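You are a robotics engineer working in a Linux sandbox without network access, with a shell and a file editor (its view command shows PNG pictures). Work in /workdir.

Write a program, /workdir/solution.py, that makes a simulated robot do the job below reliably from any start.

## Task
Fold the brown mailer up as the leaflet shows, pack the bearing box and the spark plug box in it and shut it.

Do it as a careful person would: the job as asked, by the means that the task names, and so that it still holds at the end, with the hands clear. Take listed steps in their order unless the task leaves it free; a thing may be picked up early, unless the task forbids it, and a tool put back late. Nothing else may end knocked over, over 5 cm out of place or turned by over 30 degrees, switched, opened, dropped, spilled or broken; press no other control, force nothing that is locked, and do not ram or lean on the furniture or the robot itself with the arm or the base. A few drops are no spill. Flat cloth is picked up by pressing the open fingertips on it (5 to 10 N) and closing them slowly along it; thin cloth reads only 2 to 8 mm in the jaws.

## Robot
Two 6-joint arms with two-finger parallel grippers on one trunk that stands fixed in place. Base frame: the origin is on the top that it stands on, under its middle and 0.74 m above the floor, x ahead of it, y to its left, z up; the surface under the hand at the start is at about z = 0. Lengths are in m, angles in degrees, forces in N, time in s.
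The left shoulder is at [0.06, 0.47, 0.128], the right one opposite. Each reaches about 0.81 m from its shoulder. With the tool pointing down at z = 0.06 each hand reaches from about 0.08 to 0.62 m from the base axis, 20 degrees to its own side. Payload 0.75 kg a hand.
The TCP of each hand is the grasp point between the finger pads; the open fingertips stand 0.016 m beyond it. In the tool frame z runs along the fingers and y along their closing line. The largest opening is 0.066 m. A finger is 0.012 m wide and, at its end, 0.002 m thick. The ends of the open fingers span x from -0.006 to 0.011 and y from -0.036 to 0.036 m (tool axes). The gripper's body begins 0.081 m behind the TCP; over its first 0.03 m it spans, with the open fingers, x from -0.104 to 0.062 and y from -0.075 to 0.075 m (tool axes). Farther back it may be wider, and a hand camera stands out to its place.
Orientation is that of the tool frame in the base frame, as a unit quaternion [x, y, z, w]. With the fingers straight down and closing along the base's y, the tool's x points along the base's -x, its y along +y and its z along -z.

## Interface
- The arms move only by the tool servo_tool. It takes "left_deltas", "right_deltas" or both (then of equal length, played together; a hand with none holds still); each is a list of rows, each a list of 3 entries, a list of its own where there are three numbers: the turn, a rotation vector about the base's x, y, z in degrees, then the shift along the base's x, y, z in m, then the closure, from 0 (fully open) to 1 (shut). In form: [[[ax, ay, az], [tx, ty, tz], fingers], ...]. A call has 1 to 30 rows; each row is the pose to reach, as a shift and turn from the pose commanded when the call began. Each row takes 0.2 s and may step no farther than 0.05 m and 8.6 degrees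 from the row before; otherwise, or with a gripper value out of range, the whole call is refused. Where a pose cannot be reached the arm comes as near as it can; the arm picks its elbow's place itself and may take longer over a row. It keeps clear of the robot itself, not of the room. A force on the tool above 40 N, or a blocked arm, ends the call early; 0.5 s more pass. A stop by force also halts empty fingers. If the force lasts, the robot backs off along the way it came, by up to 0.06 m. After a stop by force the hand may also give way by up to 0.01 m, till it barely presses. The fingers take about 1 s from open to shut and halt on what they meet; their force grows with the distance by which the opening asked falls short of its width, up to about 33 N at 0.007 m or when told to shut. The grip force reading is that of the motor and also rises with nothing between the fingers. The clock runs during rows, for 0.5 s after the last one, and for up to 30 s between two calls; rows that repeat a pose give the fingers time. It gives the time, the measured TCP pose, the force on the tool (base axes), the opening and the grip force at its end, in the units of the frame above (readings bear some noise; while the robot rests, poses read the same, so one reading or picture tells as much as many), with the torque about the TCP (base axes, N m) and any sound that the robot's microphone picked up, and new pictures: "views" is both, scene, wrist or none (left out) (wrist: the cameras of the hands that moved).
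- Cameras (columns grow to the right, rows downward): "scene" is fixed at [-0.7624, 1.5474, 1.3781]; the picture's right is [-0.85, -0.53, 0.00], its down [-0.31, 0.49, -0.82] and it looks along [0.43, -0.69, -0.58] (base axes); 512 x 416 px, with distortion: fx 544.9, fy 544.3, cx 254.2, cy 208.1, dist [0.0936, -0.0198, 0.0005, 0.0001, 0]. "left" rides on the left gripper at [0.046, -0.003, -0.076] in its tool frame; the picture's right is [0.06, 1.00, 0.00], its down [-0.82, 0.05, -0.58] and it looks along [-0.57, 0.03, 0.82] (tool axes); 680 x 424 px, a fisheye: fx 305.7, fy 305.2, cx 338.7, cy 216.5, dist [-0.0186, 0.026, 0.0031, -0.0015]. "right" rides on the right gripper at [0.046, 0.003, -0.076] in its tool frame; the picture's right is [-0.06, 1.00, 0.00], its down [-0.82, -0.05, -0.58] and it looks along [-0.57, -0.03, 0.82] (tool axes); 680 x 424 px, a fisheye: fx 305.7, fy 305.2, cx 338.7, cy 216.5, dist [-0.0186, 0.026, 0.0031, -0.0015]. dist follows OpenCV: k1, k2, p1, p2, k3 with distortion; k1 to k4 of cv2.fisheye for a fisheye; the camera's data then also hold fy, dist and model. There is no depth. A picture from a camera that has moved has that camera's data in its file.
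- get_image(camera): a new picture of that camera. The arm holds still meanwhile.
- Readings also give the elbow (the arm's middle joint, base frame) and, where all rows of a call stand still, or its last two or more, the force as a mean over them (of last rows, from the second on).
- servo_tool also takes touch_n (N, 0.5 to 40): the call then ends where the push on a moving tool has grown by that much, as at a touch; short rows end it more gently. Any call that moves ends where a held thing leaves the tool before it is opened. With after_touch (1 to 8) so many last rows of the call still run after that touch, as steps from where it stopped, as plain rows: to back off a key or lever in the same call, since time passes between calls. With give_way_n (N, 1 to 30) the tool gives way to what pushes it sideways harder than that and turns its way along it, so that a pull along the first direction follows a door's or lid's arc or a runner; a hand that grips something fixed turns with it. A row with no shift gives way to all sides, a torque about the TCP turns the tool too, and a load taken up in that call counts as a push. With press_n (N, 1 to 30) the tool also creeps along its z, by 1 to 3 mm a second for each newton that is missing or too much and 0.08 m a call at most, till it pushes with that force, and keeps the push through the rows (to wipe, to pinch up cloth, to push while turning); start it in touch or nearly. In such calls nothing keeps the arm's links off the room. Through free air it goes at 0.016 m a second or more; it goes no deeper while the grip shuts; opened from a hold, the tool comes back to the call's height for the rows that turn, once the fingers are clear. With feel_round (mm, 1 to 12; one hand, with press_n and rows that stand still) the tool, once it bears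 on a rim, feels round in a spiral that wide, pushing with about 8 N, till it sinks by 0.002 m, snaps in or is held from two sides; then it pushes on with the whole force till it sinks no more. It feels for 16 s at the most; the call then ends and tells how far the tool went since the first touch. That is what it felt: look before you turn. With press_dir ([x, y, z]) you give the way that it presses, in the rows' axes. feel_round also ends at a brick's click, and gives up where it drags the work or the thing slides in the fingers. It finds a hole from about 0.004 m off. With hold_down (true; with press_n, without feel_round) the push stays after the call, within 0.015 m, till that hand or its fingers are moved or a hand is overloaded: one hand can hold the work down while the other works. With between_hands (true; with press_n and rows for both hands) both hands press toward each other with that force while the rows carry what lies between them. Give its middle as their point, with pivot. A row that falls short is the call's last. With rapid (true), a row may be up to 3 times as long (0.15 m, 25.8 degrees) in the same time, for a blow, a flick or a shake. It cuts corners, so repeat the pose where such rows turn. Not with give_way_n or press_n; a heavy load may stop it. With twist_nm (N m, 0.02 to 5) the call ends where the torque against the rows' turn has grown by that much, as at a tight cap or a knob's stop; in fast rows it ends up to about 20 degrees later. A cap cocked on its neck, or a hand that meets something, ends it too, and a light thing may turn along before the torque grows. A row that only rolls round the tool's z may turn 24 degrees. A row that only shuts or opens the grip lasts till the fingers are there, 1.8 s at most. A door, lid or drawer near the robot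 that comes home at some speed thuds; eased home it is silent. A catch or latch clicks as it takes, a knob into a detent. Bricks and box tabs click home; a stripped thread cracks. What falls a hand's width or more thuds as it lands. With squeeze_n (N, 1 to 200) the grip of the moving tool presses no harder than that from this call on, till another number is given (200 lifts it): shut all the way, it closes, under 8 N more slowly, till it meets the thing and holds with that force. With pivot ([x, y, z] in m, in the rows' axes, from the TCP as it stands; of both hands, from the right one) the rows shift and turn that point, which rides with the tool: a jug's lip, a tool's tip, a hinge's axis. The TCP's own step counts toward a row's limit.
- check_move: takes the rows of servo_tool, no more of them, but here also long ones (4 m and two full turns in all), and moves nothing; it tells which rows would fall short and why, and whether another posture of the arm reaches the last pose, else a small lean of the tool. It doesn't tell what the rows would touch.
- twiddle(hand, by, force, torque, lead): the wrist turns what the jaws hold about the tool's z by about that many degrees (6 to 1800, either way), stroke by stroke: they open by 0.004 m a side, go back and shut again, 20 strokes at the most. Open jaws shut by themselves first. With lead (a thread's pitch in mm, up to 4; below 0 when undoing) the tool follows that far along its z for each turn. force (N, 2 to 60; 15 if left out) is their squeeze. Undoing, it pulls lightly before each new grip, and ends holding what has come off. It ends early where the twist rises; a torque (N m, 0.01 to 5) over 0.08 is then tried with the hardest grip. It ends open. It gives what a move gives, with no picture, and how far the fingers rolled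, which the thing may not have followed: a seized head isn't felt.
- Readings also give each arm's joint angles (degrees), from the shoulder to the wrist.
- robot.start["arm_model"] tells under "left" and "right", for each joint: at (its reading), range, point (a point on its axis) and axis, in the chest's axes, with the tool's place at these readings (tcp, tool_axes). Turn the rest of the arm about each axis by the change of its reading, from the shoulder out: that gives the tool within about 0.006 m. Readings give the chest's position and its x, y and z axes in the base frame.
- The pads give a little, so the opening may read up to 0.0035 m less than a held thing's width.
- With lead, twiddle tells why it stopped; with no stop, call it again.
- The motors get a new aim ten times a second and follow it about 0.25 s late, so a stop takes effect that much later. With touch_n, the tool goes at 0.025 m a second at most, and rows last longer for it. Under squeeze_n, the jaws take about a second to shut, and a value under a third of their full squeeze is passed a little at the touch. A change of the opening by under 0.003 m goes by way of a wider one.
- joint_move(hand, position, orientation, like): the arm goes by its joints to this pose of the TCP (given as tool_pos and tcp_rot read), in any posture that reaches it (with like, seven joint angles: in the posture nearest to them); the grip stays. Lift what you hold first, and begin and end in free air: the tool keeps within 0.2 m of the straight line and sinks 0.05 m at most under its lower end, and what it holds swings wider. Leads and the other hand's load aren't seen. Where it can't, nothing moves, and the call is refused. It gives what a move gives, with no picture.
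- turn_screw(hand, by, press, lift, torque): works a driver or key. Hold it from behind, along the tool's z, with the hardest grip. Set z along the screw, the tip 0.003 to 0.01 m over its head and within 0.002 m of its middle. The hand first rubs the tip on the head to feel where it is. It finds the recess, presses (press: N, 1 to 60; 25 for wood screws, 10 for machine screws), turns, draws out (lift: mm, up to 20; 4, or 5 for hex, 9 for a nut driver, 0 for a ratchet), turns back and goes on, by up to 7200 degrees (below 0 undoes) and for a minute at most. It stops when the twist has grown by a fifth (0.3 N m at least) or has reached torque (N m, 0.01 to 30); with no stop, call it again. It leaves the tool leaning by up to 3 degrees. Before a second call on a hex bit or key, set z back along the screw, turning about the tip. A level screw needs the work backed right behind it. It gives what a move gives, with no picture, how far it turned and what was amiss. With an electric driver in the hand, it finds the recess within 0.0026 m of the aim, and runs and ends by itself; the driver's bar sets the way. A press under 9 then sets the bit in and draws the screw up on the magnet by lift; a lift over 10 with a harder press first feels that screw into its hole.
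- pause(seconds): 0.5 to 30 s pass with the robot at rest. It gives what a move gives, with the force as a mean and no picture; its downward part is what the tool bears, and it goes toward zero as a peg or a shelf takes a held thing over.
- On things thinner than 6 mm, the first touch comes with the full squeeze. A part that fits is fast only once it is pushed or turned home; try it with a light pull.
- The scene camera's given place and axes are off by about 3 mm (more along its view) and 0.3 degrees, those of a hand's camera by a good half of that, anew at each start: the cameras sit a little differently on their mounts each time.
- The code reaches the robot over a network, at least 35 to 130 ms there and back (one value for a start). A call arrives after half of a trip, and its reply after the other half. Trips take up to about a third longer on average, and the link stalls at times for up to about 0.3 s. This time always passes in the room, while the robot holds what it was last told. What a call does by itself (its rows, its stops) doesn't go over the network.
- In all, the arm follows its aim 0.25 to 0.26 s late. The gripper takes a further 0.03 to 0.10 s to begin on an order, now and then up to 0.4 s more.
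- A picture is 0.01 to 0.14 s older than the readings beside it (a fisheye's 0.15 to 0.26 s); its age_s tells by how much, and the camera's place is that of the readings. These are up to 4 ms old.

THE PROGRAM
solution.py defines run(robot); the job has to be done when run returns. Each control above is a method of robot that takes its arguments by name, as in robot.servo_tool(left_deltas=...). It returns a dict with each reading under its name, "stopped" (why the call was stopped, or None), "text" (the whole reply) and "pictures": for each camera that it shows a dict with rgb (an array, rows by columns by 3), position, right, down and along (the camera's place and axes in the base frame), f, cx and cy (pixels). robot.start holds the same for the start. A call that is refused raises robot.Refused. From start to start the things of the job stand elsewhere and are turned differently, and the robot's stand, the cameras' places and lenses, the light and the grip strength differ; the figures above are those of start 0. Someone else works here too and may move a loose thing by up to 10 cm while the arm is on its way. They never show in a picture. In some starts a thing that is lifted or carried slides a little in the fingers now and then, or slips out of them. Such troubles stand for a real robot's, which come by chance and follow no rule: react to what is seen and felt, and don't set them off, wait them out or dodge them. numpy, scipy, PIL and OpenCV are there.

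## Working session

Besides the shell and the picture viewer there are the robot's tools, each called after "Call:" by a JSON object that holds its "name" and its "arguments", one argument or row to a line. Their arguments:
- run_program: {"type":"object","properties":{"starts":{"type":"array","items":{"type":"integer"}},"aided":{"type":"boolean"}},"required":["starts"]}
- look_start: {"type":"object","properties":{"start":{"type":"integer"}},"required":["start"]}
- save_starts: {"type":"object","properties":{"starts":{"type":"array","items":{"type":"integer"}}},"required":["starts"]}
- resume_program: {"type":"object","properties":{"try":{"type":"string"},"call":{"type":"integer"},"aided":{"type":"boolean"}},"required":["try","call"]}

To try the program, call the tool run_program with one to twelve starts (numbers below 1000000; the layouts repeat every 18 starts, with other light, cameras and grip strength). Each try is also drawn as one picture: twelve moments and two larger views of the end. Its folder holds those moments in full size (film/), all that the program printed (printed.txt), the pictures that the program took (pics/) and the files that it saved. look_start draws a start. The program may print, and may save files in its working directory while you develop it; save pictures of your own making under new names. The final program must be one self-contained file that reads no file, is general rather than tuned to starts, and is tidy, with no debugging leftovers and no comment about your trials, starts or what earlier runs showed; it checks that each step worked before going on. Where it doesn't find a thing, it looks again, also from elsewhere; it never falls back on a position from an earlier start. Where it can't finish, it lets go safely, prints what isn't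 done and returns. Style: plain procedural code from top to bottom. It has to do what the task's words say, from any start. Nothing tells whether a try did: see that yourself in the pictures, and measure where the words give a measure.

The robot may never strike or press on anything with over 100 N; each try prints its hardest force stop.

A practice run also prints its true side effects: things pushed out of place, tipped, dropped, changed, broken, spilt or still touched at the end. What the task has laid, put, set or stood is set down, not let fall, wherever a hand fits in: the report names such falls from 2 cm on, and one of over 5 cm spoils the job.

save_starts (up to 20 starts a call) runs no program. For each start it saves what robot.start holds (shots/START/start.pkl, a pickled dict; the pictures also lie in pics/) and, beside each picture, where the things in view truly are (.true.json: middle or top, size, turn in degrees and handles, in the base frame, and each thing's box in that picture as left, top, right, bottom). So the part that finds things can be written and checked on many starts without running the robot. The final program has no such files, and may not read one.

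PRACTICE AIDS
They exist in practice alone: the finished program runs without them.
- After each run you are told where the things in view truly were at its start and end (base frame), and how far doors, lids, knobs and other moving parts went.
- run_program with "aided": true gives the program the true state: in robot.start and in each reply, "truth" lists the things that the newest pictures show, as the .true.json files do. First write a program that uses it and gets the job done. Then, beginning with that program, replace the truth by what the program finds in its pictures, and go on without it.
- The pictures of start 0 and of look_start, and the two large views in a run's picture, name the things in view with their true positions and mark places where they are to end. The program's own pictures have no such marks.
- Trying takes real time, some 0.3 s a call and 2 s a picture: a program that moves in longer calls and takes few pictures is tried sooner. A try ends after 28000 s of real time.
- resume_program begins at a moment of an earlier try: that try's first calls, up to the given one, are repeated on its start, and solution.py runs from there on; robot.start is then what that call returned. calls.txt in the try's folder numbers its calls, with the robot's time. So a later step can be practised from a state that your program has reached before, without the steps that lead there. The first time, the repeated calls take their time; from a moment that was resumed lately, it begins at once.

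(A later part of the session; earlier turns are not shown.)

Call:
{"name": "run_program", "arguments": {
  "starts": [0,2,3,4,5,7,8,9],
  "aided": true
}}

```text
start 0: the program ran to its end; ended at 1539 s after 590 calls; force stops 4, the hardest at 55 N; side effects: none; picture: runs/068_start0/film.png
truly, at the start (base frame, m): brown mailer middle [0.187, 0.042, 0.002], turned -97.0 degrees; bearing box middle [0.244, -0.221, 0.009], turned 7.0 degrees; brown mailer inside top [0.191, 0.041, 0.003], turned -97.0 degrees; spark plug box middle [0.025, 0.25, 0.011], turned 33.0 degrees; brown mailer left back ear middle [0.287, 0.145, 0.002], turned to 0.0 degrees (shut 90.0, open 0.0); brown mailer left lid wing middle [0.374, 0.125, 0.002], turned to 0.0 degrees (shut 90.0, open 0.0); brown mailer right back ear middle [0.259, -0.083, 0.002], turned to 0.0 degrees (shut 90.0, open 0.0); brown mailer left wall top middle [0.207, 0.2, 0.002], turned to 0.0 degrees (shut 90.0, open 0.0); brown mailer left outer wall middle [0.202, 0.166, 0.002], turned to -0.0 degrees (shut 90.0, open 0.0); brown mailer left inner wall middle [0.211, 0.234, 0.002], turned to 0.0 degrees (shut 90.0, open 0.0); brown mailer right lid wing middle [0.348, -0.084, 0.002], turned to 0.0 degrees (shut 90.0, open 0.0); brown mailer right outer wall middle [0.172, -0.082, 0.002], turned to -0.0 degrees (shut 90.0, open 0.0); brown mailer right wall top middle [0.168, -0.117, 0.002], turned to 0.0 degrees (shut 90.0, open 0.0); brown mailer back wall middle [0.275, 0.031, 0.002], turned to -0.0 degrees (shut 90.0, open 0.0); brown mailer right inner wall middle [0.164, -0.151, 0.002], turned to 0.0 degrees (shut 90.0, open 0.0); brown mailer lid middle [0.361, 0.021, 0.002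], turned to -0.0 degrees (shut 90.0, open 0.0)
truly, at the end (base frame, m): brown mailer middle [0.244, 0.011, 0.002], turned -92.0 degrees; bearing box middle [0.206, -0.349, 0.009], turned -91.0 degrees; brown mailer inside top [0.248, 0.011, 0.003], turned -92.0 degrees; spark plug box middle [0.214, 0.342, 0.011], turned 179.0 degrees; brown mailer left lid wing middle [0.304, 0.114, 0.119], turned to 0.7 degrees (shut 90.0, open 0.0); brown mailer right lid wing middle [0.296, -0.096, 0.119], turned to 0.5 degrees (shut 90.0, open 0.0); brown mailer tuck flap middle [0.292, 0.009, 0.201], turned to -0.0 degrees (shut 90.0, open 0.0); brown mailer right inner wall middle [0.24, -0.097, 0.063], turned to 78.2 degrees (shut 90.0, open 0.0); brown mailer right wall top middle [0.239, -0.126, 0.05], turned to 37.9 degrees (shut 90.0, open 0.0); brown mailer left front ear middle [0.214, 0.107, 0.033], turned to 78.5 degrees (shut 90.0, open 0.0); brown mailer right front ear middle [0.207, -0.079, 0.034], turned to 87.3 degrees (shut 90.0, open 0.0); brown mailer lid middle [0.3, 0.009, 0.119], turned to 9.0 degrees (shut 90.0, open 0.0); brown mailer right outer wall middle [0.24, -0.104, 0.024], turned to 46.0 degrees (shut 90.0, open 0.0); brown mailer left back ear middle [0.281, 0.101, 0.033], turned to 87.4 degrees (shut 90.0, open 0.0); brown mailer left wall top middle [0.25, 0.171, 0.002], turned to 1.0 degrees (shut 90.0, open 0.0); brown mailer left inner wall middle [0.252, 0.205, 0.002], turned to 0.0 degrees (shut 90.0, open 0.0)
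truly, parts that move: brown mailer left back ear turns from 90 (shut) to 0 (open) degrees: 0 at the start, -20.7 to 150.6 on the way, 87.4 at the end; brown mailer left lid wing turns from 90 (shut) to 0 (open) degrees: 0 at the start, 0 to 2.2 on the way, 0.7 at the end; brown mailer right back ear turns from 90 (shut) to 0 (open) degrees: 0 at the start, -20.7 to 150.3 on the way, 87 at the end; brown mailer left wall top turns from 90 (shut) to 0 (open) degrees: 0 at the start, -0.3 to 3.7 on the way, 1 at the end; brown mailer left outer wall turns from 90 (shut) to 0 (open) degrees: -0 at the start, -0.3 to 4.4 on the way, 0 at the end; brown mailer left inner wall turns from 90 (shut) to 0 (open) degrees: 0 at the start, 0 to 0.4 on the way, 0 at the end; brown mailer right lid wing turns from 90 (shut) to 0 (open) degrees: 0 at the start, 0 to 6 on the way, 0.5 at the end; brown mailer right outer wall turns from 90 (shut) to 0 (open) degrees: -0 at the start, -0.1 to 90.5 on the way, 46 at the end
move the spark plug box aside: stopped in row 6 (left hand): the force on the tool passed its limit at 54 N (the readings are from after the stop); the commanded pose is now the measured one
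lock the right side: stopped in row 3 (right hand): the force on the tool passed its limit at 47 N (the readings are from after the stop); the commanded pose is now the measured one
lock the right side: stopped in row 6 (right hand): the force on the tool passed its limit at 41 N (the readings are from after the stop); the commanded pose is now the measured one
lock the right side: stopped in row 3 (right hand): the force on the tool passed its limit at 55 N (the readings are from after the stop); the commanded pose is now the measured one
Not done, with all that follows it: lock the right side

start 2: the program ran to its end; ended at 1740 s after 666 calls; force stops 2, the hardest at 40 N; side effects: none; picture: runs/068_start2/film.png
truly, at the start (base frame, m): brown mailer middle [0.179, 0.071, 0.002], turned 113.0 degrees; bearing box middle [0.228, 0.32, 0.009], turned -46.0 degrees; brown mailer inside top [0.175, 0.07, 0.003], turned 113.0 degrees; spark plug box middle [0.179, -0.283, 0.011], turned 137.0 degrees; brown mailer left front ear middle [0.304, -0.001, 0.002], turned to -0.0 degrees (shut 90.0, open 0.0); brown mailer left wall top middle [0.242, -0.076, 0.002], turned to 0.0 degrees (shut 90.0, open 0.0); brown mailer left inner wall middle [0.255, -0.107, 0.002], turned to 0.0 degrees (shut 90.0, open 0.0); brown mailer left outer wall middle [0.228, -0.044, 0.002], turned to -0.0 degrees (shut 90.0, open 0.0); brown mailer front wall middle [0.26, 0.106, 0.002], turned to 0.0 degrees (shut 90.0, open 0.0); brown mailer left back ear middle [0.144, -0.068, 0.002], turned to 0.0 degrees (shut 90.0, open 0.0); brown mailer right front ear middle [0.214, 0.211, 0.002], turned to -0.0 degrees (shut 90.0, open 0.0); brown mailer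 back wall middle [0.098, 0.037, 0.002], turned to -0.0 degrees (shut 90.0, open 0.0); brown mailer right outer wall middle [0.13, 0.186, 0.002], turned to -0.0 degrees (shut 90.0, open 0.0); brown mailer right wall top middle [0.117, 0.219, 0.002], turned to 0.0 degrees (shut 90.0, open 0.0); brown mailer left lid wing middle [0.059, -0.094, 0.002], turned to 0.0 degrees (shut 90.0, open 0.0); brown mailer right inner wall middle [0.103, 0.25, 0.002], turned to 0.0 degrees (shut 90.0, open 0.0)
truly, at the end (base frame, m): brown mailer middle [0.258, 0.008, 0.002], turned -90.0 degrees; bearing box middle [0.26, 0.033, 0.012], turned -180.0 degrees; brown mailer inside top [0.262, 0.008, 0.003], turned -90.0 degrees; spark plug box middle [0.256, -0.027, 0.014], turned -179.0 degrees; brown mailer left lid wing middle [0.311, 0.114, 0.119], turned to 0.7 degrees (shut 90.0, open 0.0); brown mailer tuck flap middle [0.3, 0.008, 0.2], turned to -0.5 degrees (shut 90.0, open 0.0); brown mailer right lid wing middle [0.313, -0.097, 0.119], turned to -0.9 degrees (shut 90.0, open 0.0); brown mailer left wall top middle [0.258, 0.098, 0.065], turned to 81.7 degrees (shut 90.0, open 0.0); brown mailer right wall top middle [0.259, -0.082, 0.065], turned to 78.0 degrees (shut 90.0, open 0.0); brown mailer left outer wall middle [0.258, 0.102, 0.033], turned to 89.6 degrees (shut 90.0, open 0.0); brown mailer left inner wall middle [0.258, 0.094, 0.035], turned to 97.5 degrees (shut 90.0, open 0.0); brown mailer lid middle [0.312, 0.009, 0.119], turned to 14.2 degrees (shut 90.0, open 0.0); brown mailer right outer wall middle [0.259, -0.085, 0.033], turned to 89.7 degrees (shut 90.0, open 0.0); brown mailer right inner wall middle [0.259, -0.078, 0.035], turned to 101.2 degrees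 (shut 90.0, open 0.0); brown mailer left back ear middle [0.292, 0.099, 0.034], turned to 89.5 degrees (shut 90.0, open 0.0); brown mailer right back ear middle [0.293, -0.082, 0.034], turned to 89.5 degrees (shut 90.0, open 0.0)
truly, parts that move: brown mailer left front ear turns from 90 (shut) to 0 (open) degrees: -0 at the start, -6.1 to 149.2 on the way, 89.5 at the end; brown mailer left wall top turns from 90 (shut) to 0 (open) degrees: 0 at the start, -0.4 to 93.3 on the way, 81.7 at the end; brown mailer left inner wall turns from 90 (shut) to 0 (open) degrees: 0 at the start, -0.1 to 103.1 on the way, 97.5 at the end; brown mailer left outer wall turns from 90 (shut) to 0 (open) degrees: -0 at the start, -0.1 to 90.4 on the way, 89.6 at the end; brown mailer front wall turns from 90 (shut) to 0 (open) degrees: 0 at the start, 0 to 137.8 on the way, 91.1 at the end; brown mailer left back ear turns from 90 (shut) to 0 (open) degrees: 0 at the start, -20.3 to 150.6 on the way, 89.5 at the end; brown mailer right front ear turns from 90 (shut) to 0 (open) degrees: -0 at the start, -6.1 to 151 on the way, 89.5 at the end; brown mailer back wall turns from 90 (shut) to 0 (open) degrees: -0 at the start, -0 to 145.1 on the way, 84.6 at the end
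turn the blank round: stopped in row 18 (right hand): the force on the tool passed its limit at 40 N (the readings are from after the stop); the commanded pose is now the measured one
fold the back wall: stopped in row 6 (left hand): the force on the tool passed its limit at 40 N (the readings are from after the stop); the commanded pose is now the measured one
pack the spark plug box: the mailer is not seen in any shape that it should have
Not done, with all that follows it: the mailer is not seen in any shape that it should have

start 3: the program ran to its end; ended at 1470 s after 609 calls; force stops 2, the hardest at 50 N; side effects: none; picture: runs/068_start3/film.png
truly, at the start (base frame, m): brown mailer middle [0.171, 0.003, 0.002], turned -102.0 degrees; bearing box middle [0.237, -0.275, 0.009], turned -1.0 degrees; brown mailer inside top [0.175, 0.003, 0.003], turned -102.0 degrees; spark plug box middle [0.206, 0.303, 0.011], turned 139.0 degrees; brown mailer right lid wing middle [0.32, -0.136, 0.002], turned to 0.0 degrees (shut 90.0, open 0.0); brown mailer lid middle [0.342, -0.033, 0.002], turned to -0.0 degrees (shut 90.0, open 0.0); brown mailer right back ear middle [0.232, -0.127, 0.002], turned to 0.0 degrees (shut 90.0, open 0.0); brown mailer left lid wing middle [0.364, 0.069, 0.002], turned to 0.0 degrees (shut 90.0, open 0.0); brown mailer left back ear middle [0.28, 0.098, 0.002], turned to 0.0 degrees (shut 90.0, open 0.0); brown mailer tuck flap middle [0.423, -0.051, 0.002], turned to -0.0 degrees (shut 90.0, open 0.0); brown mailer back wall middle [0.257, -0.015, 0.002], turned to -0.0 degrees (shut 90.0, open 0.0); mailer leaflet middle [0.55, -0.058, 0.133], turned -97.0 degrees; brown mailer left inner wall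 middle [0.212, 0.193, 0.002], turned to 0.0 degrees (shut 90.0, open 0.0); brown mailer left wall top middle [0.205, 0.16, 0.002], turned to 0.0 degrees (shut 90.0, open 0.0); brown mailer right outer wall middle [0.145, -0.119, 0.002], turned to -0.0 degrees (shut 90.0, open 0.0); brown mailer left outer wall middle [0.197, 0.126, 0.002], turned to -0.0 degrees (shut 90.0, open 0.0)
truly, at the end (base frame, m): brown mailer middle [0.252, 0.0, 0.002], turned -90.0 degrees; bearing box middle [0.208, -0.349, 0.009], turned -90.0 degrees; brown mailer inside top [0.256, 0.0, 0.003], turned -90.0 degrees; spark plug box middle [0.21, 0.344, 0.011], turned 180.0 degrees; brown mailer right lid wing middle [0.306, -0.105, 0.119], turned to 1.6 degrees (shut 90.0, open 0.0); brown mailer left lid wing middle [0.307, 0.105, 0.119], turned to 0.6 degrees (shut 90.0, open 0.0); brown mailer right inner wall middle [0.252, -0.133, 0.048], turned to 71.5 degrees (shut 90.0, open 0.0); brown mailer tuck flap middle [0.298, 0.0, 0.201], turned to -0.5 degrees (shut 90.0, open 0.0); brown mailer right front ear middle [0.22, -0.091, 0.032], turned to 86.5 degrees (shut 90.0, open 0.0); brown mailer right wall top middle [0.252, -0.155, 0.024], turned to 48.6 degrees (shut 90.0, open 0.0); brown mailer left front ear middle [0.219, 0.095, 0.032], turned to 78.5 degrees (shut 90.0, open 0.0); brown mailer right outer wall middle [0.252, -0.124, 0.011], turned to 17.6 degrees (shut 90.0, open 0.0); brown mailer lid middle [0.307, 0.0, 0.119], turned to 11.5 degrees (shut 90.0, open 0.0); brown mailer right back ear middle [0.286, -0.091, 0.034], turned to 87.6 degrees (shut 90.0, open 0.0); brown mailer left back ear middle [0.286, 0.091, 0.034], turned to 87.6 degrees (shut 90.0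, open 0.0); brown mailer left inner wall middle [0.252, 0.194, 0.002], turned to 0.0 degrees (shut 90.0, open 0.0)
truly, parts that move: brown mailer right lid wing turns from 90 (shut) to 0 (open) degrees: 0 at the start, -0.1 to 7.3 on the way, 1.6 at the end; brown mailer lid turns from 90 (shut) to 0 (open) degrees: -0 at the start, -0 to 31.4 on the way, 11.5 at the end; brown mailer right back ear turns from 90 (shut) to 0 (open) degrees: 0 at the start, -22.4 to 150.8 on the way, 87.6 at the end; brown mailer left lid wing turns from 90 (shut) to 0 (open) degrees: 0 at the start, 0 to 2.2 on the way, 0.6 at the end; brown mailer left back ear turns from 90 (shut) to 0 (open) degrees: 0 at the start, -22.4 to 150.6 on the way, 87.6 at the end; brown mailer tuck flap turns from 90 (shut) to 0 (open) degrees: -0 at the start, -2.6 to 0.1 on the way, -0.5 at the end; brown mailer back wall turns from 90 (shut) to 0 (open) degrees: -0 at the start, -0 to 145.9 on the way, 86.3 at the end; brown mailer left inner wall turns from 90 (shut) to 0 (open) degrees: 0 at the start, 0 to 0.5 on the way, 0 at the end
lock the right side: stopped in row 11 (right hand): the force on the tool passed its limit at 40 N (the readings are from after the stop); the commanded pose is now the measured one
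lock the right side: stopped in row 3 (right hand): the force on the tool passed its limit at 50 N (the readings are from after the stop); the commanded pose is now the measured one
Not done, with all that follows it: lock the right side

start 4: the program ran to its end; ended at 561 s after 210 calls; force stops 2, the hardest at 40 N; side effects: mailer is still touched; picture: runs/068_start4/film.png
truly, at the start (base frame, m): brown mailer middle [0.175, 0.114, 0.002], turned 61.0 degrees; bearing box middle [0.279, 0.446, 0.009], turned -125.0 degrees; brown mailer inside top [0.172, 0.116, 0.003], turned 61.0 degrees; spark plug box middle [0.076, -0.227, 0.011], turned 62.0 degrees; brown mailer right inner wall middle [0.27, 0.283, 0.002], turned to 0.0 degrees (shut 90.0, open 0.0); brown mailer right wall top middle [0.254, 0.253, 0.002], turned to 0.0 degrees (shut 90.0, open 0.0); brown mailer right outer wall middle [0.236, 0.223, 0.002], turned to -0.0 degrees (shut 90.0, open 0.0); brown mailer right front ear middle [0.307, 0.172, 0.002], turned to -0.0 degrees (shut 90.0, open 0.0); brown mailer right back ear middle [0.156, 0.257, 0.002], turned to 0.0 degrees (shut 90.0, open 0.0); brown mailer right lid wing middle [0.075, 0.292, 0.002], turned to 0.0 degrees (shut 90.0, open 0.0)
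truly, at the end (base frame, m): brown mailer middle [0.207, 0.051, 0.002], turned -92.0 degrees; bearing box middle [0.279, 0.446, 0.009], turned -125.0 degrees; brown mailer inside top [0.211, 0.051, 0.003], turned -92.0 degrees; spark plug box middle [0.213, -0.347, 0.011], turned 0.0 degrees; brown mailer back wall middle [0.29, 0.048, 0.018], turned to 31.5 degrees (shut 90.0, open 0.0); brown mailer left outer wall middle [0.211, 0.176, 0.002], turned to 0.1 degrees (shut 90.0, open 0.0); brown mailer left back ear middle [0.293, 0.163, 0.017], turned to 0.4 degrees (shut 90.0, open 0.0); brown mailer front wall middle [0.119, 0.054, 0.002], turned to -0.0 degrees (shut 90.0, open 0.0); brown mailer lid middle [0.362, 0.045, 0.067], turned to 4.3 degrees (shut 90.0, open 0.0); brown mailer left wall top middle [0.213, 0.21, 0.002], turned to -0.1 degrees (shut 90.0, open 0.0); brown mailer right back ear middle [0.285, -0.067, 0.017], turned to 0.2 degrees (shut 90.0, open 0.0); brown mailer right outer wall middle [0.202, -0.074, 0.002], turned to 0.5 degrees (shut 90.0, open 0.0); brown mailer left front ear middle [0.124, 0.169, 0.002], turned to 0.1 degrees (shut 90.0, open 0.0); brown mailer left lid wing middle [0.366, 0.15, 0.067], turned to 0.1 degrees (shut 90.0, open 0.0); brown mailer right front ear middle [0.116, -0.061, 0.002], turned to 0.2 degrees (shut 90.0, open 0.0); brown mailer left inner wall middle [0.214, 0.245, 0.002], turned to -0.0 degrees (shut 90.0, open 0.0)
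truly, parts that move: brown mailer right inner wall turns from 90 (shut) to 0 (open) degrees: 0 at the start, 0 to 0.7 on the way, 0 at the end; brown mailer right wall top turns from 90 (shut) to 0 (open) degrees: 0 at the start, -0.5 to 0 on the way, -0 at the end; brown mailer right outer wall turns from 90 (shut) to 0 (open) degrees: -0 at the start, -0.1 to 0.5 on the way, 0.5 at the end; brown mailer right front ear turns from 90 (shut) to 0 (open) degrees: -0 at the start, -0 to 0.3 on the way, 0.2 at the end; brown mailer right back ear turns from 90 (shut) to 0 (open) degrees: 0 at the start, 0 to 0.2 on the way, 0.2 at the end; brown mailer right lid wing turns from 90 (shut) to 0 (open) degrees: 0 at the start, 0 to 6.5 on the way, 1.2 at the end; brown mailer back wall turns from 90 (shut) to 0 (open) degrees: -0 at the start, -0 to 72.3 on the way, 31.5 at the end; brown mailer lid turns from 90 (shut) to 0 (open) degrees: -0 at the start, -0 to 17.6 on the way, 4.3 at the end
turn the blank round: stopped in row 9 (left hand): the force on the tool passed its limit at 40 N (the readings are from after the stop); the commanded pose is now the measured one
fold the back wall: stopped in row 6 (left hand): the force on the tool passed its limit at 40 N (the readings are from after the stop); the commanded pose is now the measured one
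fold the front wall: the front wall does not lift

start 5: the program ran to its end; ended at 1519 s after 541 calls; force stops 6, the hardest at 45 N; side effects: none; picture: runs/068_start5/film.png
truly, at the start (base frame, m): brown mailer middle [0.139, -0.062, 0.002], turned 87.0 degrees; brown mailer inside top [0.135, -0.062, 0.003], turned 87.0 degrees; spark plug box middle [0.313, -0.268, 0.011], turned -79.0 degrees; brown mailer right front ear middle [0.232, 0.048, 0.002], turned to -0.0 degrees (shut 90.0, open 0.0); brown mailer front wall middle [0.227, -0.067, 0.002], turned to 0.0 degrees (shut 90.0, open 0.0); brown mailer right outer wall middle [0.146, 0.063, 0.002], turned to -0.0 degrees (shut 90.0, open 0.0); brown mailer right wall top middle [0.148, 0.097, 0.002], turned to 0.0 degrees (shut 90.0, open 0.0); brown mailer left front ear middle [0.219, -0.182, 0.002], turned to -0.0 degrees (shut 90.0, open 0.0); brown mailer right inner wall middle [0.149, 0.132, 0.002], turned to 0.0 degrees (shut 90.0, open 0.0); brown mailer left inner wall middle [0.128, -0.256, 0.002], turned to 0.0 degrees (shut 90.0, open 0.0); brown mailer left wall top middle [0.13, -0.222, 0.002], turned to 0.0 degrees (shut 90.0, open 0.0); brown mailer left outer wall middle [0.132, -0.187, 0.002], turned to -0.0 degrees (shut 90.0, open 0.0); brown mailer right back ear middle [0.059, 0.057, 0.002], turned to 0.0 degrees (shut 90.0, open 0.0); brown mailer back wall middle [0.051, -0.057, 0.002], turned to -0.0 degrees (shut 90.0, open 0.0); brown mailer left back ear middle [0.046, -0.172, 0.002], turned to 0.0 degrees (shut 90.0, open 0.0); brown mailer lid middle [-0.035, -0.053, 0.002], turned to -0.0 degrees (shut 90.0, open 0.0)
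truly, at the end (base frame, m): brown mailer middle [0.263, 0.011, 0.002], turned -89.0 degrees; bearing box middle [0.205, 0.345, 0.009], turned 90.0 degrees; brown mailer inside top [0.267, 0.011, 0.003], turned -89.0 degrees; spark plug box middle [0.212, -0.346, 0.011], turned -180.0 degrees; brown mailer left lid wing middle [0.32, 0.117, 0.119], turned to 0.8 degrees (shut 90.0, open 0.0); brown mailer right lid wing middle [0.312, -0.091, 0.118], turned to 24.2 degrees (shut 90.0, open 0.0); brown mailer right inner wall middle [0.264, -0.094, 0.07], turned to 66.6 degrees (shut 90.0, open 0.0); brown mailer tuck flap middle [0.313, 0.012, 0.201], turned to -0.5 degrees (shut 90.0, open 0.0); brown mailer right wall top middle [0.265, -0.122, 0.054], turned to 37.8 degrees (shut 90.0, open 0.0); brown mailer left front ear middle [0.229, 0.105, 0.033], turned to 81.5 degrees (shut 90.0, open 0.0); brown mailer right front ear middle [0.231, -0.079, 0.033], turned to 88.9 degrees (shut 90.0, open 0.0); brown mailer right outer wall middle [0.264, -0.102, 0.026], turned to 50.6 degrees (shut 90.0, open 0.0); brown mailer lid middle [0.321, 0.012, 0.119], turned to 11.6 degrees (shut 90.0, open 0.0); brown mailer left back ear middle [0.297, 0.103, 0.034], turned to 87.3 degrees (shut 90.0, open 0.0); brown mailer left wall top middle [0.262, 0.171, 0.002], turned to 0.5 degrees (shut 90.0, open 0.0); brown mailer left inner wall middle [0.262, 0.206, 0.002], turned to -0.0 degrees (shut 90.0, open 0.0)
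truly, parts that move: brown mailer right front ear turns from 90 (shut) to 0 (open) degrees: -0 at the start, -27.9 to 152.1 on the way, 88.9 at the end; brown mailer front wall turns from 90 (shut) to 0 (open) degrees: 0 at the start, 0 to 147.1 on the way, 86.1 at the end; brown mailer right outer wall turns from 90 (shut) to 0 (open) degrees: -0 at the start, -0.1 to 91 on the way, 50.6 at the end; brown mailer right wall top turns from 90 (shut) to 0 (open) degrees: 0 at the start, -0.4 to 67 on the way, 37.8 at the end; brown mailer left front ear turns from 90 (shut) to 0 (open) degrees: -0 at the start, -27.9 to 154.6 on the way, 81.5 at the end; brown mailer right inner wall turns from 90 (shut) to 0 (open) degrees: 0 at the start, 0 to 111.5 on the way, 66.6 at the end; brown mailer left inner wall turns from 90 (shut) to 0 (open) degrees: 0 at the start, 0 to 0.8 on the way, -0 at the end; brown mailer left wall top turns from 90 (shut) to 0 (open) degrees: 0 at the start, -0.7 to 1.1 on the way, 0.5 at the end
turn the blank round: stopped in row 8 (left hand): the force on the tool passed its limit at 40 N (the readings are from after the stop); the commanded pose is now the measured one
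fold the back wall: stopped in row 7 (left hand): the force on the tool passed its limit at 40 N (the readings are from after the stop); the commanded pose is now the measured one
lock the right side: stopped in row 8 (right hand): the force on the tool passed its limit at 45 N (the readings are from after the stop); the commanded pose is now the measured one
lock the right side: stopped in row 12 (right hand): the force on the tool passed its limit at 40 N (the readings are from after the stop); the commanded pose is now the measured one
lock the right side: stopped in row 12 (right hand): the force on the tool passed its limit at 40 N (the readings are from after the stop); the commanded pose is now the measured one
lock the right side: stopped in row 3 (right hand): the force on the tool passed its limit at 44 N (the readings are from after the stop); the commanded pose is now the measured one
Not done, with all that follows it: lock the right side

start 7: the program ran to its end; ended at 1881 s after 862 calls; force stops 1, the hardest at 40 N; side effects: none; picture: runs/068_start7/film.png
truly, at the start (base frame, m): brown mailer middle [0.175, 0.055, 0.002], turned 107.0 degrees; bearing box middle [0.296, 0.347, 0.009], turned -43.0 degrees; brown mailer inside top [0.171, 0.053, 0.003], turned 107.0 degrees; spark plug box middle [0.167, -0.367, 0.011], turned 121.0 degrees; brown mailer left front ear middle [0.291, -0.03, 0.002], turned to -0.0 degrees (shut 90.0, open 0.0); brown mailer left wall top middle [0.222, -0.098, 0.002], turned to 0.0 degrees (shut 90.0, open 0.0); brown mailer left inner wall middle [0.232, -0.131, 0.002], turned to 0.0 degrees (shut 90.0, open 0.0); brown mailer left outer wall middle [0.211, -0.065, 0.002],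 turned to -0.0 degrees (shut 90.0, open 0.0); brown mailer right front ear middle [0.224, 0.19, 0.002], turned to -0.0 degrees (shut 90.0, open 0.0); brown mailer front wall middle [0.259, 0.08, 0.002], turned to 0.0 degrees (shut 90.0, open 0.0); brown mailer left back ear middle [0.126, -0.081, 0.002], turned to 0.0 degrees (shut 90.0, open 0.0); brown mailer right wall top middle [0.128, 0.207, 0.002], turned to 0.0 degrees (shut 90.0, open 0.0); brown mailer right outer wall middle [0.138, 0.174, 0.002], turned to -0.0 degrees (shut 90.0, open 0.0); brown mailer right inner wall middle [0.118, 0.24, 0.002], turned to 0.0 degrees (shut 90.0, open 0.0); brown mailer back wall middle [0.09, 0.029, 0.002], turned to -0.0 degrees (shut 90.0, open 0.0); brown mailer left lid wing middle [0.038, -0.097, 0.002], turned to 0.0 degrees (shut 90.0, open 0.0)
truly, at the end (base frame, m): brown mailer middle [0.254, 0.018, 0.002], turned -93.0 degrees; bearing box middle [0.296, 0.347, 0.009], turned -43.0 degrees; brown mailer inside top [0.258, 0.018, 0.003], turned -93.0 degrees; spark plug box middle [0.167, -0.367, 0.011], turned 121.0 degrees; brown mailer right lid wing middle [0.304, -0.09, 0.119], turned to 0.4 degrees (shut 90.0, open 0.0); brown mailer left lid wing middle [0.315, 0.12, 0.119], turned to 0.4 degrees (shut 90.0, open 0.0); brown mailer tuck flap middle [0.302, 0.015, 0.201], turned to -0.4 degrees (shut 90.0, open 0.0); brown mailer left wall top middle [0.259, 0.108, 0.065], turned to 89.0 degrees (shut 90.0, open 0.0); brown mailer right wall top middle [0.25, -0.072, 0.065], turned to 82.5 degrees (shut 90.0, open 0.0); brown mailer left front ear middle [0.226, 0.11, 0.033], turned to 89.5 degrees (shut 90.0, open 0.0); brown mailer left outer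 wall middle [0.259, 0.111, 0.033], turned to 89.5 degrees (shut 90.0, open 0.0); brown mailer left inner wall middle [0.259, 0.104, 0.034], turned to 90.3 degrees (shut 90.0, open 0.0); brown mailer right outer wall middle [0.249, -0.075, 0.033], turned to 89.6 degrees (shut 90.0, open 0.0); brown mailer right inner wall middle [0.25, -0.068, 0.034], turned to 96.7 degrees (shut 90.0, open 0.0); brown mailer lid middle [0.31, 0.015, 0.119], turned to 9.1 degrees (shut 90.0, open 0.0); brown mailer right back ear middle [0.283, -0.074, 0.033], turned to 89.5 degrees (shut 90.0, open 0.0)
truly, parts that move: brown mailer left front ear turns from 90 (shut) to 0 (open) degrees: -0 at the start, -27.9 to 152.3 on the way, 89.5 at the end; brown mailer left wall top turns from 90 (shut) to 0 (open) degrees: 0 at the start, -0.4 to 97.7 on the way, 89 at the end; brown mailer left inner wall turns from 90 (shut) to 0 (open) degrees: 0 at the start, 0 to 101.9 on the way, 90.3 at the end; brown mailer left outer wall turns from 90 (shut) to 0 (open) degrees: -0 at the start, -0.1 to 90.4 on the way, 89.5 at the end; brown mailer right front ear turns from 90 (shut) to 0 (open) degrees: -0 at the start, -27.9 to 151.5 on the way, 89.5 at the end; brown mailer front wall turns from 90 (shut) to 0 (open) degrees: 0 at the start, 0 to 146.6 on the way, 86.6 at the end; brown mailer left back ear turns from 90 (shut) to 0 (open) degrees: 0 at the start, -21.9 to 150.9 on the way, 89.5 at the end; brown mailer right wall top turns from 90 (shut) to 0 (open) degrees: 0 at the start, -1.2 to 98.4 on the way, 82.5 at the end
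fold the back wall: stopped in row 7 (left hand): the force on the tool passed its limit at 40 N (the readings are from after the stop); the commanded pose is now the measured one
Not done, with all that follows it: lock the left side

start 8: the program ran to its end; ended at 1501 s after 570 calls; force stops 1, the hardest at 40 N; side effects: none; picture: runs/068_start8/film.png
truly, at the start (base frame, m): brown mailer middle [0.155, -0.017, 0.002], turned 119.0 degrees; bearing box middle [0.186, 0.308, 0.009], turned 11.0 degrees; brown mailer inside top [0.151, -0.019, 0.003], turned 119.0 degrees; spark plug box middle [0.136, -0.276, 0.011], turned 136.0 degrees; brown mailer left front ear middle [0.287, -0.075, 0.002], turned to -0.0 degrees (shut 90.0, open 0.0); brown mailer front wall middle [0.231, 0.026, 0.002], turned to 0.0 degrees (shut 90.0, open 0.0); brown mailer left inner wall middle [0.25, -0.186, 0.002], turned to 0.0 degrees (shut 90.0, open 0.0); brown mailer left wall top middle [0.233, -0.156, 0.002], turned to 0.0 degrees (shut 90.0, open 0.0); brown mailer left outer wall middle [0.216, -0.126, 0.002], turned to -0.0 degrees (shut 90.0, open 0.0); brown mailer right front ear middle [0.173, 0.126, 0.002], turned to -0.0 degrees (shut 90.0, open 0.0); brown mailer left back ear middle [0.136, -0.16, 0.002], turned to 0.0 degrees (shut 90.0, open 0.0); brown mailer right outer wall middle [0.093, 0.092, 0.002], turned to -0.0 degrees (shut 90.0, open 0.0); brown mailer right wall top middle [0.076, 0.122, 0.002], turned to 0.0 degrees (shut 90.0, open 0.0); brown mailer back wall middle [0.078, -0.06, 0.002], turned to -0.0 degrees (shut 90.0, open 0.0); brown mailer right inner wall middle [0.059, 0.152, 0.002], turned to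 0.0 degrees (shut 90.0, open 0.0); brown mailer left lid wing middle [0.054, -0.195, 0.002], turned to 0.0 degrees (shut 90.0, open 0.0)
truly, at the end (base frame, m): brown mailer middle [0.253, 0.004, 0.002], turned -91.0 degrees; bearing box middle [0.255, 0.029, 0.012], turned -91.0 degrees; brown mailer inside top [0.257, 0.004, 0.003], turned -91.0 degrees; spark plug box middle [0.205, -0.347, 0.011], turned 0.0 degrees; brown mailer left lid wing middle [0.31, 0.109, 0.12], turned to 0.7 degrees (shut 90.0, open 0.0); brown mailer right lid wing middle [0.307, -0.102, 0.12], turned to 0.2 degrees (shut 90.0, open 0.0); brown mailer tuck flap middle [0.303, 0.004, 0.202], turned to 0.2 degrees (shut 90.0, open 0.0); brown mailer left wall top middle [0.254, 0.094, 0.065], turned to 82.6 degrees (shut 90.0, open 0.0); brown mailer right wall top middle [0.252, -0.086, 0.065], turned to 83.4 degrees (shut 90.0, open 0.0); brown mailer left outer wall middle [0.254, 0.098, 0.033], turned to 89.6 degrees (shut 90.0, open 0.0); brown mailer left inner wall middle [0.254, 0.091, 0.034], turned to 96.7 degrees (shut 90.0, open 0.0); brown mailer right outer wall middle [0.251, -0.089, 0.033], turned to 89.6 degrees (shut 90.0, open 0.0); brown mailer right inner wall middle [0.252, -0.082, 0.034], turned to 95.9 degrees (shut 90.0, open 0.0); brown mailer lid middle [0.309, 0.003, 0.119], turned to 7.3 degrees (shut 90.0, open 0.0); brown mailer front wall middle [0.195, 0.005, 0.033], turned to 88.3 degrees (shut 90.0, open 0.0); brown mailer back wall middle [0.311, 0.003, 0.033], turned to 86.8 degrees (shut 90.0, open 0.0)
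truly, parts that move: brown mailer left front ear turns from 90 (shut) to 0 (open) degrees: -0 at the start, -32.4 to 147.9 on the way, 89.5 at the end; brown mailer front wall turns from 90 (shut) to 0 (open) degrees: 0 at the start, 0 to 148.1 on the way, 88.3 at the end; brown mailer left inner wall turns from 90 (shut) to 0 (open) degrees: 0 at the start, 0 to 102.7 on the way, 96.7 at the end; brown mailer left wall top turns from 90 (shut) to 0 (open) degrees: 0 at the start, -0.3 to 98.4 on the way, 82.6 at the end; brown mailer left outer wall turns from 90 (shut) to 0 (open) degrees: -0 at the start, -0.1 to 90.4 on the way, 89.6 at the end; brown mailer right front ear turns from 90 (shut) to 0 (open) degrees: -0 at the start, -32.4 to 151.5 on the way, 89.5 at the end; brown mailer left back ear turns from 90 (shut) to 0 (open) degrees: 0 at the start, -26.2 to 150.3 on the way, 89.5 at the end; brown mailer right outer wall turns from 90 (shut) to 0 (open) degrees: -0 at the start, -0.1 to 90.5 on the way, 89.6 at the end
fold the back wall: stopped in row 6 (left hand): the force on the tool passed its limit at 40 N (the readings are from after the stop); the commanded pose is now the measured one
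pack the bearing box: the mailer is not seen in any shape that it should have
Not done, with all that follows it: the mailer is not seen in any shape that it should have

start 9: the program ran to its end; ended at 1376 s after 476 calls; force stops 4, the hardest at 51 N; side effects: none; picture: runs/068_start9/film.png
truly, at the start (base frame, m): brown mailer middle [0.174, -0.046, 0.002], turned -61.0 degrees; bearing box middle [0.195, -0.375, 0.009], turned 102.0 degrees; brown mailer inside top [0.178, -0.044, 0.003], turned -61.0 degrees; spark plug box middle [0.259, 0.358, 0.011], turned -71.0 degrees; brown mailer left lid wing middle [0.276, 0.131, 0.002], turned to 0.0 degrees (shut 90.0, open 0.0); brown mailer lid middle [0.327, 0.039, 0.002], turned to -0.0 degrees (shut 90.0, open 0.0); brown mailer tuck flap middle [0.399, 0.079, 0.002], turned to -0.0 degrees (shut 90.0, open 0.0); brown mailer right inner wall middle [0.268, -0.216, 0.002], turned to 0.0 degrees (shut 90.0, open 0.0); brown mailer right back ear middle [0.306, -0.104, 0.002], turned to 0.0 degrees (shut 90.0, open 0.0); brown mailer right wall top middle [0.252, -0.186, 0.002], turned to 0.0 degrees (shut 90.0, open 0.0); brown mailer back wall middle [0.251, -0.003, 0.002], turned to -0.0 degrees (shut 90.0, open 0.0); brown mailer left back ear middle [0.194, 0.097, 0.002], turned to 0.0 degrees (shut 90.0, open 0.0); brown mailer right lid wing middle [0.378, -0.053, 0.002], turned to 0.0 degrees (shut 90.0, open 0.0); brown mailer right outer wall middle [0.235, -0.155, 0.002], turned to -0.0 degrees (shut 90.0, open 0.0); mailer leaflet middle [0.575, -0.063, 0.133], turned -98.0 degrees; brown mailer left outer wall middle [0.114, 0.063, 0.002], turned to -0.0 degrees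 (shut 90.0, open 0.0)
truly, at the end (base frame, m): brown mailer middle [0.249, 0.027, 0.002], turned -89.0 degrees; bearing box middle [0.195, -0.375, 0.009], turned 102.0 degrees; brown mailer inside top [0.253, 0.027, 0.003], turned -89.0 degrees; spark plug box middle [0.259, 0.358, 0.011], turned -71.0 degrees; brown mailer left lid wing middle [0.299, 0.132, 0.118], turned to 1.2 degrees (shut 90.0, open 0.0); brown mailer tuck flap middle [0.285, 0.027, 0.2], turned to -0.5 degrees (shut 90.0, open 0.0); brown mailer right lid wing middle [0.295, -0.077, 0.117], turned to 16.3 degrees (shut 90.0, open 0.0); brown mailer right inner wall middle [0.25, -0.078, 0.069], turned to 66.3 degrees (shut 90.0, open 0.0); brown mailer left front ear middle [0.213, 0.121, 0.034], turned to 77.8 degrees (shut 90.0, open 0.0); brown mailer right wall top middle [0.25, -0.106, 0.054], turned to 40.3 degrees (shut 90.0, open 0.0); brown mailer lid middle [0.301, 0.027, 0.118], turned to 16.0 degrees (shut 90.0, open 0.0); brown mailer left back ear middle [0.282, 0.118, 0.034], turned to 87.4 degrees (shut 90.0, open 0.0); brown mailer right front ear middle [0.215, -0.064, 0.034], turned to 88.4 degrees (shut 90.0, open 0.0); brown mailer left wall top middle [0.247, 0.186, 0.002], turned to 0.7 degrees (shut 90.0, open 0.0); brown mailer right outer wall middle [0.25, -0.087, 0.026], turned to 50.8 degrees (shut 90.0, open 0.0); brown mailer left outer wall middle [0.247, 0.152, 0.002], turned to 0.1 degrees (shut 90.0, open 0.0)
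truly, parts that move: brown mailer left lid wing turns from 90 (shut) to 0 (open) degrees: 0 at the start, -0.1 to 2.2 on the way, 1.2 at the end; brown mailer lid turns from 90 (shut) to 0 (open) degrees: -0 at the start, -0 to 36.8 on the way, 16 at the end; brown mailer tuck flap turns from 90 (shut) to 0 (open) degrees: -0 at the start, -2.4 to 0.3 on the way, -0.5 at the end; brown mailer right inner wall turns from 90 (shut) to 0 (open) degrees: 0 at the start, 0 to 111.4 on the way, 66.3 at the end; brown mailer right back ear turns from 90 (shut) to 0 (open) degrees: 0 at the start, -18.9 to 139 on the way, 82.4 at the end; brown mailer right wall top turns from 90 (shut) to 0 (open) degrees: 0 at the start, -0.4 to 71.7 on the way, 40.3 at the end; brown mailer back wall turns from 90 (shut) to 0 (open) degrees: -0 at the start, -0 to 144.5 on the way, 84.7 at the end; brown mailer left back ear turns from 90 (shut) to 0 (open) degrees: 0 at the start, -18.9 to 150.4 on the way, 87.4 at the end
lock the right side: stopped in row 7 (right hand): the force on the tool passed its limit at 40 N (the readings are from after the stop); the commanded pose is now the measured one
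lock the right side: stopped in row 3 (right hand): the force on the tool passed its limit at 49 N (the readings are from after the stop); the commanded pose is now the measured one
lock the right side: stopped in row 3 (right hand): the force on the tool passed its limit at 48 N (the readings are from after the stop); the commanded pose is now the measured one
lock the right side: stopped in row 3 (right hand): the force on the tool passed its limit at 51 N (the readings are from after the stop); the commanded pose is now the measured one
Not done, with all that follows it: lock the right side
```

```bash
cd /workdir; cut -c1-170 runs/068_start0/log.txt
```

```text
    find_boxes bb 15 (245,-218,8) e(1,3,1) [0.0, 0.88, 0.96]
    find_boxes spb 19 (18,258,42) e(-7,8,9) [0.6, 0.88]
> move the bearing box aside put_aside ck 19
    look_at_box bb 21 (246,-217,8) e(2,4,1) [0.96]
    look_at_box bb 33 (209,-346,-0) e(3,3,1) [0.95]
> move the spark plug box aside put_aside ck 33
    look_at_box spb 35 (22,253,34) e(-3,3,1) [0.95]
    look_at_box spb 37 (22,252,34) e(-3,2,1) [0.95]
    39  stopped in row 6 (left hand): the force on the tool passed its limit at 54 N (the readings are from after the 
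!! move the spark plug box aside: stopped in row 6 (left hand): the force on the tool passed its limit at 54 N (the readings are from after the stop); the commanded pose 
  carry_out n=48 t=97 (186,45,-96) e(-3,-1,0.7) [2% 326/327] 
> move the spark plug box aside put_aside ck 48
    look_at_box spb 50 NOT FOUND [0.55]
    find_boxes spb 54 (72,248,37) e(-3,0,2) [0.86]
    look_at_box spb 57 (72,251,36) e(-3,3,1) [0.95]
    look_at_box spb 59 (72,251,36) e(-3,3,1) [0.95]
    look_at_box spb 71 (210,345,-0) e(-4,3,1) [0.93]
> fold the back wall start_back_wall ck 71
  slide_blank n=81 t=180 (115,52,-91) e(-3,-1,0.2) [2% 297/298] 
  lift_edge n=96 t=223 (112,53,-92) e(-3,-1,0.8) [3% 156/156] lid=5
  start_back_wall n=111 t=266 (113,52,-92) e(-2,-1,0.8) [2% 274/277] bw=33 lid=10
> fold the front wall raise_front_wall ck 111
  slide_blank n=121 t=292 (204,51,-91) e(-3,-1,0.4) [2% 289/295] bw=30?
  lift_edge n=137 t=344 (206,52,-92) e(-4,-2,1.1) [3% 137/139] tf=-3?
  lift_edge n=149 t=380 (208,52,-93) e(-4,-1,1.0) [4% 140/142] 
  lift_edge n=161 t=417 (209,52,-94) e(-4,-2,0.3) [2% 142/143] tf=4?
  lift_edge n=173 t=454 (212,53,-95) e(-4,-1,0.2) [2% 141/144] fw=19 tf=10?
  raise_front_wall n=188 t=505 (210,53,-95) e(-3,-2,1.1) [2% 323/327] fw=88 lid=6? tf=0? lfe=-13 rfe=-13
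> fold the back wall raise_back_wall ck 188
  raise_back_wall n=208 t=578 (209,54,-95) e(-4,-2,0.9) [2% 345/360] bw=87? lid=9 lbe=-9 rbe=-8?
> fold the right back ear fold_ear ck 208
  slide_blank n=219 t=608 (252,1,-91) e(-4,-0,1.0) [2% 338/355] bw=84?
  fold_ear n=238 t=677 (251,1,-91) e(-3,-1,1.0) [2% 346/360] bw=77? rbe=86
> fold the right front ear fold_ear ck 238
  fold_ear n=257 t=744 (251,2,-91) e(-3,-1,1.0) [2% 366/380] fw=77? rfe=87
> fold the left back ear fold_ear ck 257
  fold_ear n=276 t=814 (251,2,-91) e(-4,-1,1.0) [2% 355/363] lbe=87
> fold the left front ear fold_ear ck 276
  fold_ear n=296 t=882 (251,1,-91) e(-3,-1,1.0) [2% 347/355] bw=74? lfe=89
> lock the right side lock_side ck 296
> fold the right outer wall raise_side ck 296
      .raise 308 [0 0 0 88 87 78 73] tip 76 0 108 F 5 -3 -1 op 30/0 M 2 1 2 t0
      .raise 311 [0 0 0 88 87 78 73] tip 168 -1 76 F -2 3 -1 op 30/0 M 2 1 2 t0
      .raise 313 [0 0 0 88 87 78 73] tip 218 7 167 F 0 2 -3 op 30/0 M 2 1 2 t0
  raise_side n=318 t=944 (252,3,-91) e(-4,-0,0.2) [2% 353/365] 
> fold the right outer wall raise_side ck 318
      .raise 330 [0 -1 36 88 87 78 73] tip 76 0 108 F 4 -1 0 op 30/0 M 3 0 2 t0
      .raise 333 [0 -1 29 88 87 78 73] tip 167 0 76 F -5 6 1 op 30/0 M 3 0 2 t0
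      .raise 335 [0 -1 29 88 87 78 73] tip 218 7 167 F -4 2 -1 op 30/0 M 3 0 2 t0
  raise_side n=340 t=1005 (252,4,-91) e(-4,-0,0.3) [2% 351/363] rwt=28/-1 riw=2/29
> fold the right outer wall raise_side ck 340
      .raise 351 [64 11 61 88 87 78 73] tip 76 0 108 F 3 2 1 op 30/0 M 3 0 2 t0
      .raise 354 [34 1 33 88 87 78 73] tip 168 -1 74 F -1 -3 -3 op 30/0 M 3 0 2 t0
      .raise 356 [34 1 33 88 87 78 73] tip 218 7 166 F -2 3 0 op 30/0 M 3 0 2 t0
  raise_side n=361 t=1066 (252,4,-91) e(-3,-0,0.4) [2% 350/367] row=31/34 rwt=39/1 riw=-3/33
  erect_wall n=374 t=1108 (252,5,-91) e(-5,0,0.4) [2% 339/357] fw=88? rwt=44/1 riw=-7/33
  erect_wall n=395 t=1193 (252,4,-91) e(-4,-1,0.5) [2% 345/361] bw=87? rwt=50/1 riw=-13/33
      .roll_ 404 [67 9 55 88 88 88 87] tip 123 -14 84 F 6 -1 -1 op 40/0 M 3 0 2 t0
      .roll_ 406 [80 10 59 88 88 88 87] tip 101 -14 81 F 1 1 3 op 40/0 M 3 0 2 t0
      .roll_ 408 [79 12 80 88 88 88 87] tip 98 -15 70 F 2 2 3 op 40/0 M 3 0 2 t0
      .roll_ 410 [78 12 108 88 88 88 87] tip 98 -17 59 F 1 1 2 op 40/0 M 3 0 2 t0
      .roll_ 412 [81 11 112 89 96 88 88] tip 96 -17 56 F 1 0 11 op 40/2 M 3 0 2 t0
      .roll_ 414 [84 9 120 89 93 88 89] tip 95 -17 52 F -1 -4 15 op 41/5 M 3 0 2 t0
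      .roll_ 417 [90 8 141 90 90 88 89] tip 86 -15 26 F -8 3 4 op 40/1 M 3 0 2 t0
      .roll_ 419 [90 8 137 90 90 88 89] tip 80 -15 28 F -2 0 -1 op 34/0 M 3 0 2 t0
      .pinch 428 [90 12 140 90 90 88 89] tip 78 -14 13 F -1 1 1 op 35/2 M 3 0 2 t0
      .pinch 430 [90 27 134 90 90 88 89] tip 81 -14 12 F -2 2 0 op 27/2 M 3 0 2 t0
    431  stopped in row 6 (right hand): the held thing left the tool; the commanded pose is now the measured one
    433  stopped in row 5 (right hand): the held thing left the tool; the commanded pose is now the measured one
      .pinch 436 [90 40 128 90 90 88 89] tip 85 -15 11 F -4 1 0 op 20/1 M 3 0 2 t0
    437  stopped in row 5 (right hand): the held thing left the tool; the commanded pose is now the measured one
      .pinch 440 [90 50 123 90 90 88 89] tip 88 -15 11 F -1 0 -3 op 15/2 M 3 -1 2 t0
      .pinch 442 [90 54 123 90 90 88 89] tip 88 -16 11 F -11 3 0 op 12/4 M 3 -1 2 t0
      .pinch 444 [90 45 125 90 90 88 89] tip 87 -15 14 F -7 2 -4 op 23/0 M 3 -1 3 t1
      .press 446 [90 47 126 90 90 88 89] tip 89 -16 26 F 4 -1 -6 op 23/2 M 3 -1 10 t5
      .press 448 [90 58 121 90 90 88 89] tip 88 -16 26 F -5 0 -1 op 9/12 M 3 -1 12 t4
      .press 450 [90 60 120 90 90 88 89] tip 91 -20 9 F -12 0 0 op 8/29 M 5 -3 2 t0
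      .press 452 [90 60 120 90 90 88 89] tip 91 -20 10 F -10 3 2 op 8/28 M 5 -3 2 t0
      .press 454 [90 53 120 90 90 88 89] tip 91 -20 10 F -2 1 0 op 22/1 M 5 -3 2 t0
      .press 456 [90 48 123 90 90 88 89] tip 90 -16 24 F -7 0 -4 op 22/1 M 5 -3 5 t2
      .press 458 [90 58 121 90 90 88 89] tip 90 -15 24 F -8 2 -1 op 9/12 M 5 -3 6 t2
      .press 460 [90 60 119 90 90 88 89] tip 92 -18 16 F -8 2 11 op 9/12 M 5 -5 2 t0
      .press 462 [90 60 119 90 90 88 89] tip 92 -18 16 F -5 2 0 op 9/12 M 5 -4 2 t0
      .press 464 [90 53 119 90 90 88 89] tip 92 -18 16 F -1 1 -1 op 22/0 M 5 -4 2 t0
      .press 466 [90 49 122 90 90 88 89] tip 90 -16 25 F -6 1 -4 op 22/0 M 5 -4 4 t2
      .press 468 [90 59 121 90 90 88 89] tip 90 -16 25 F -4 0 0 op 8/16 M 5 -4 5 t2
      .press 470 [90 60 119 90 90 88 89] tip 92 -17 18 F -2 0 10 op 8/16 M 5 -5 2 t0
      .press 472 [90 60 119 90 90 88 89] tip 92 -17 18 F 0 1 0 op 8/15 M 5 -5 2 t0
      .press 474 [90 52 119 90 90 88 89] tip 91 -17 18 F -2 1 -1 op 23/0 M 5 -5 2 t0
      .press 476 [90 48 120 90 90 88 89] tip 89 -16 25 F -5 2 -4 op 23/0 M 5 -5 3 t1
      .press 478 [90 58 122 90 90 88 89] tip 90 -16 25 F -4 1 0 op 9/10 M 5 -5 4 t1
      .press 480 [90 61 119 90 90 88 89] tip 92 -17 19 F -1 0 10 op 9/10 M 5 -5 2 t0
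      .press 482 [90 60 119 90 90 88 89] tip 91 -17 19 F -6 2 1 op 9/9 M 5 -5 2 t0
      .press 484 [90 52 119 90 90 88 89] tip 91 -17 19 F -1 1 0 op 22/1 M 5 -5 2 t0
      .press 486 [90 50 121 90 90 88 89] tip 90 -16 26 F 2 0 -6 op 22/0 M 5 -5 4 t1
      .press 488 [90 58 121 90 90 88 89] tip 90 -15 26 F -4 1 0 op 9/11 M 5 -5 4 t2
      .press 490 [90 61 119 90 90 88 89] tip 91 -17 19 F 2 1 9 op 9/10 M 5 -6 2 t0
      .press 492 [90 60 119 90 90 88 89] tip 91 -17 19 F -3 1 0 op 9/11 M 5 -5 2 t0
      .press 494 [90 52 119 90 90 88 89] tip 91 -17 19 F -3 0 -1 op 22/0 M 5 -5 2 t0
      .press 496 [88 43 111 89 89 88 89] tip 90 -15 26 F -6 2 -2 op 45/0 M 5 -5 2 t0
      .press 498 [52 34 83 88 88 88 89] tip 89 -16 115 F -4 0 -2 op 45/0 M 5 -5 2 t0
  lock_side n=504 t=1357 (245,4,-92) e(-5,-1,0.9) [2% 346/350] row=51 rwt=68/34 riw=48/83
> lock the right side lock_side ck 504
      .roll_ 512 [52 34 83 88 88 88 87] tip 124 -15 82 F 0 1 0 op 40/0 M 4 1 2 t0
      .roll_ 514 [52 34 83 88 88 88 87] tip 101 -16 79 F -2 2 1 op 40/0 M 4 1 2 t0
      .roll_ 516 [52 34 83 88 88 88 87] tip 99 -18 68 F -2 1 0 op 40/0 M 4 1 2 t0
      .roll_ 518 [50 48 73 88 87 88 87] tip 99 -18 65 F 7 -3 14 op 40/2 M 4 1 2 t0
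      .roll_ 520 [47 70 50 88 87 88 87] tip 98 -18 64 F 19 -9 23 op 40/3 M 4 1 2 t0
    521  stopped in row 3 (right hand): the force on the tool passed its limit at 47 N (the readings are from after the
!! lock the right side: stopped in row 3 (right hand): the force on the tool passed its limit at 47 N (the readings are from after the stop); the commanded pose is now th
  carry_out n=531 t=1413 (245,8,-92) e(-4,-0,0.1) [2% 327/338] lfe=82 row=48 rwt=64/38 riw=51/78
> lock the right side lock_side ck 531
      .roll_ 540 [48 38 78 88 85 86 87] tip 124 -15 83 F -2 1 3 op 40/0 M 4 0 2 t0
      .roll_ 542 [48 38 78 88 85 86 87] tip 102 -17 78 F -1 0 1 op 40/0 M 4 0 2 t0
      .roll_ 544 [48 38 79 88 85 86 87] tip 99 -18 68 F 1 0 -1 op 40/0 M 4 0 2 t0
      .roll_ 546 [46 53 68 89 86 86 87] tip 98 -18 64 F 9 -3 12 op 40/2 M 4 0 2 t0
    547  stopped in row 6 (right hand): the force on the tool passed its limit at 41 N (the readings are from after the
!! lock the right side: stopped in row 6 (right hand): the force on the tool passed its limit at 41 N (the readings are from after the stop); the commanded pose is now th
  carry_out n=557 t=1470 (244,12,-92) e(-4,-2,0.3) [2% 359/367] rwt=62/38 riw=54/78
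> lock the right side lock_side ck 557
      .roll_ 565 [46 38 78 87 86 86 86] tip 123 -15 83 F 0 0 2 op 40/0 M 4 1 2 t0
      .roll_ 567 [46 38 78 87 86 86 86] tip 102 -16 78 F 0 1 1 op 40/0 M 4 1 2 t0
      .roll_ 569 [47 38 79 87 86 86 86] tip 97 -18 68 F -1 1 0 op 40/0 M 4 1 2 t0
      .roll_ 571 [46 46 75 87 86 86 86] tip 98 -18 64 F 5 -3 12 op 40/1 M 4 1 2 t0
      .roll_ 573 [45 60 61 90 89 86 86] tip 97 -18 64 F 12 -6 25 op 40/1 M 4 2 2 t0
    574  stopped in row 3 (right hand): the force on the tool passed its limit at 55 N (the readings are from after the
!! lock the right side: stopped in row 3 (right hand): the force on the tool passed its limit at 55 N (the readings are from after the stop); the commanded pose is now th
  carry_out n=584 t=1527 (243,15,-92) e(-4,-1,0.4) [2% 334/345] lfe=79 rwt=60/38 riw=56/78
!! Not done, with all that follows it: lock the right side
END 590 real 1948 cpu 36
```

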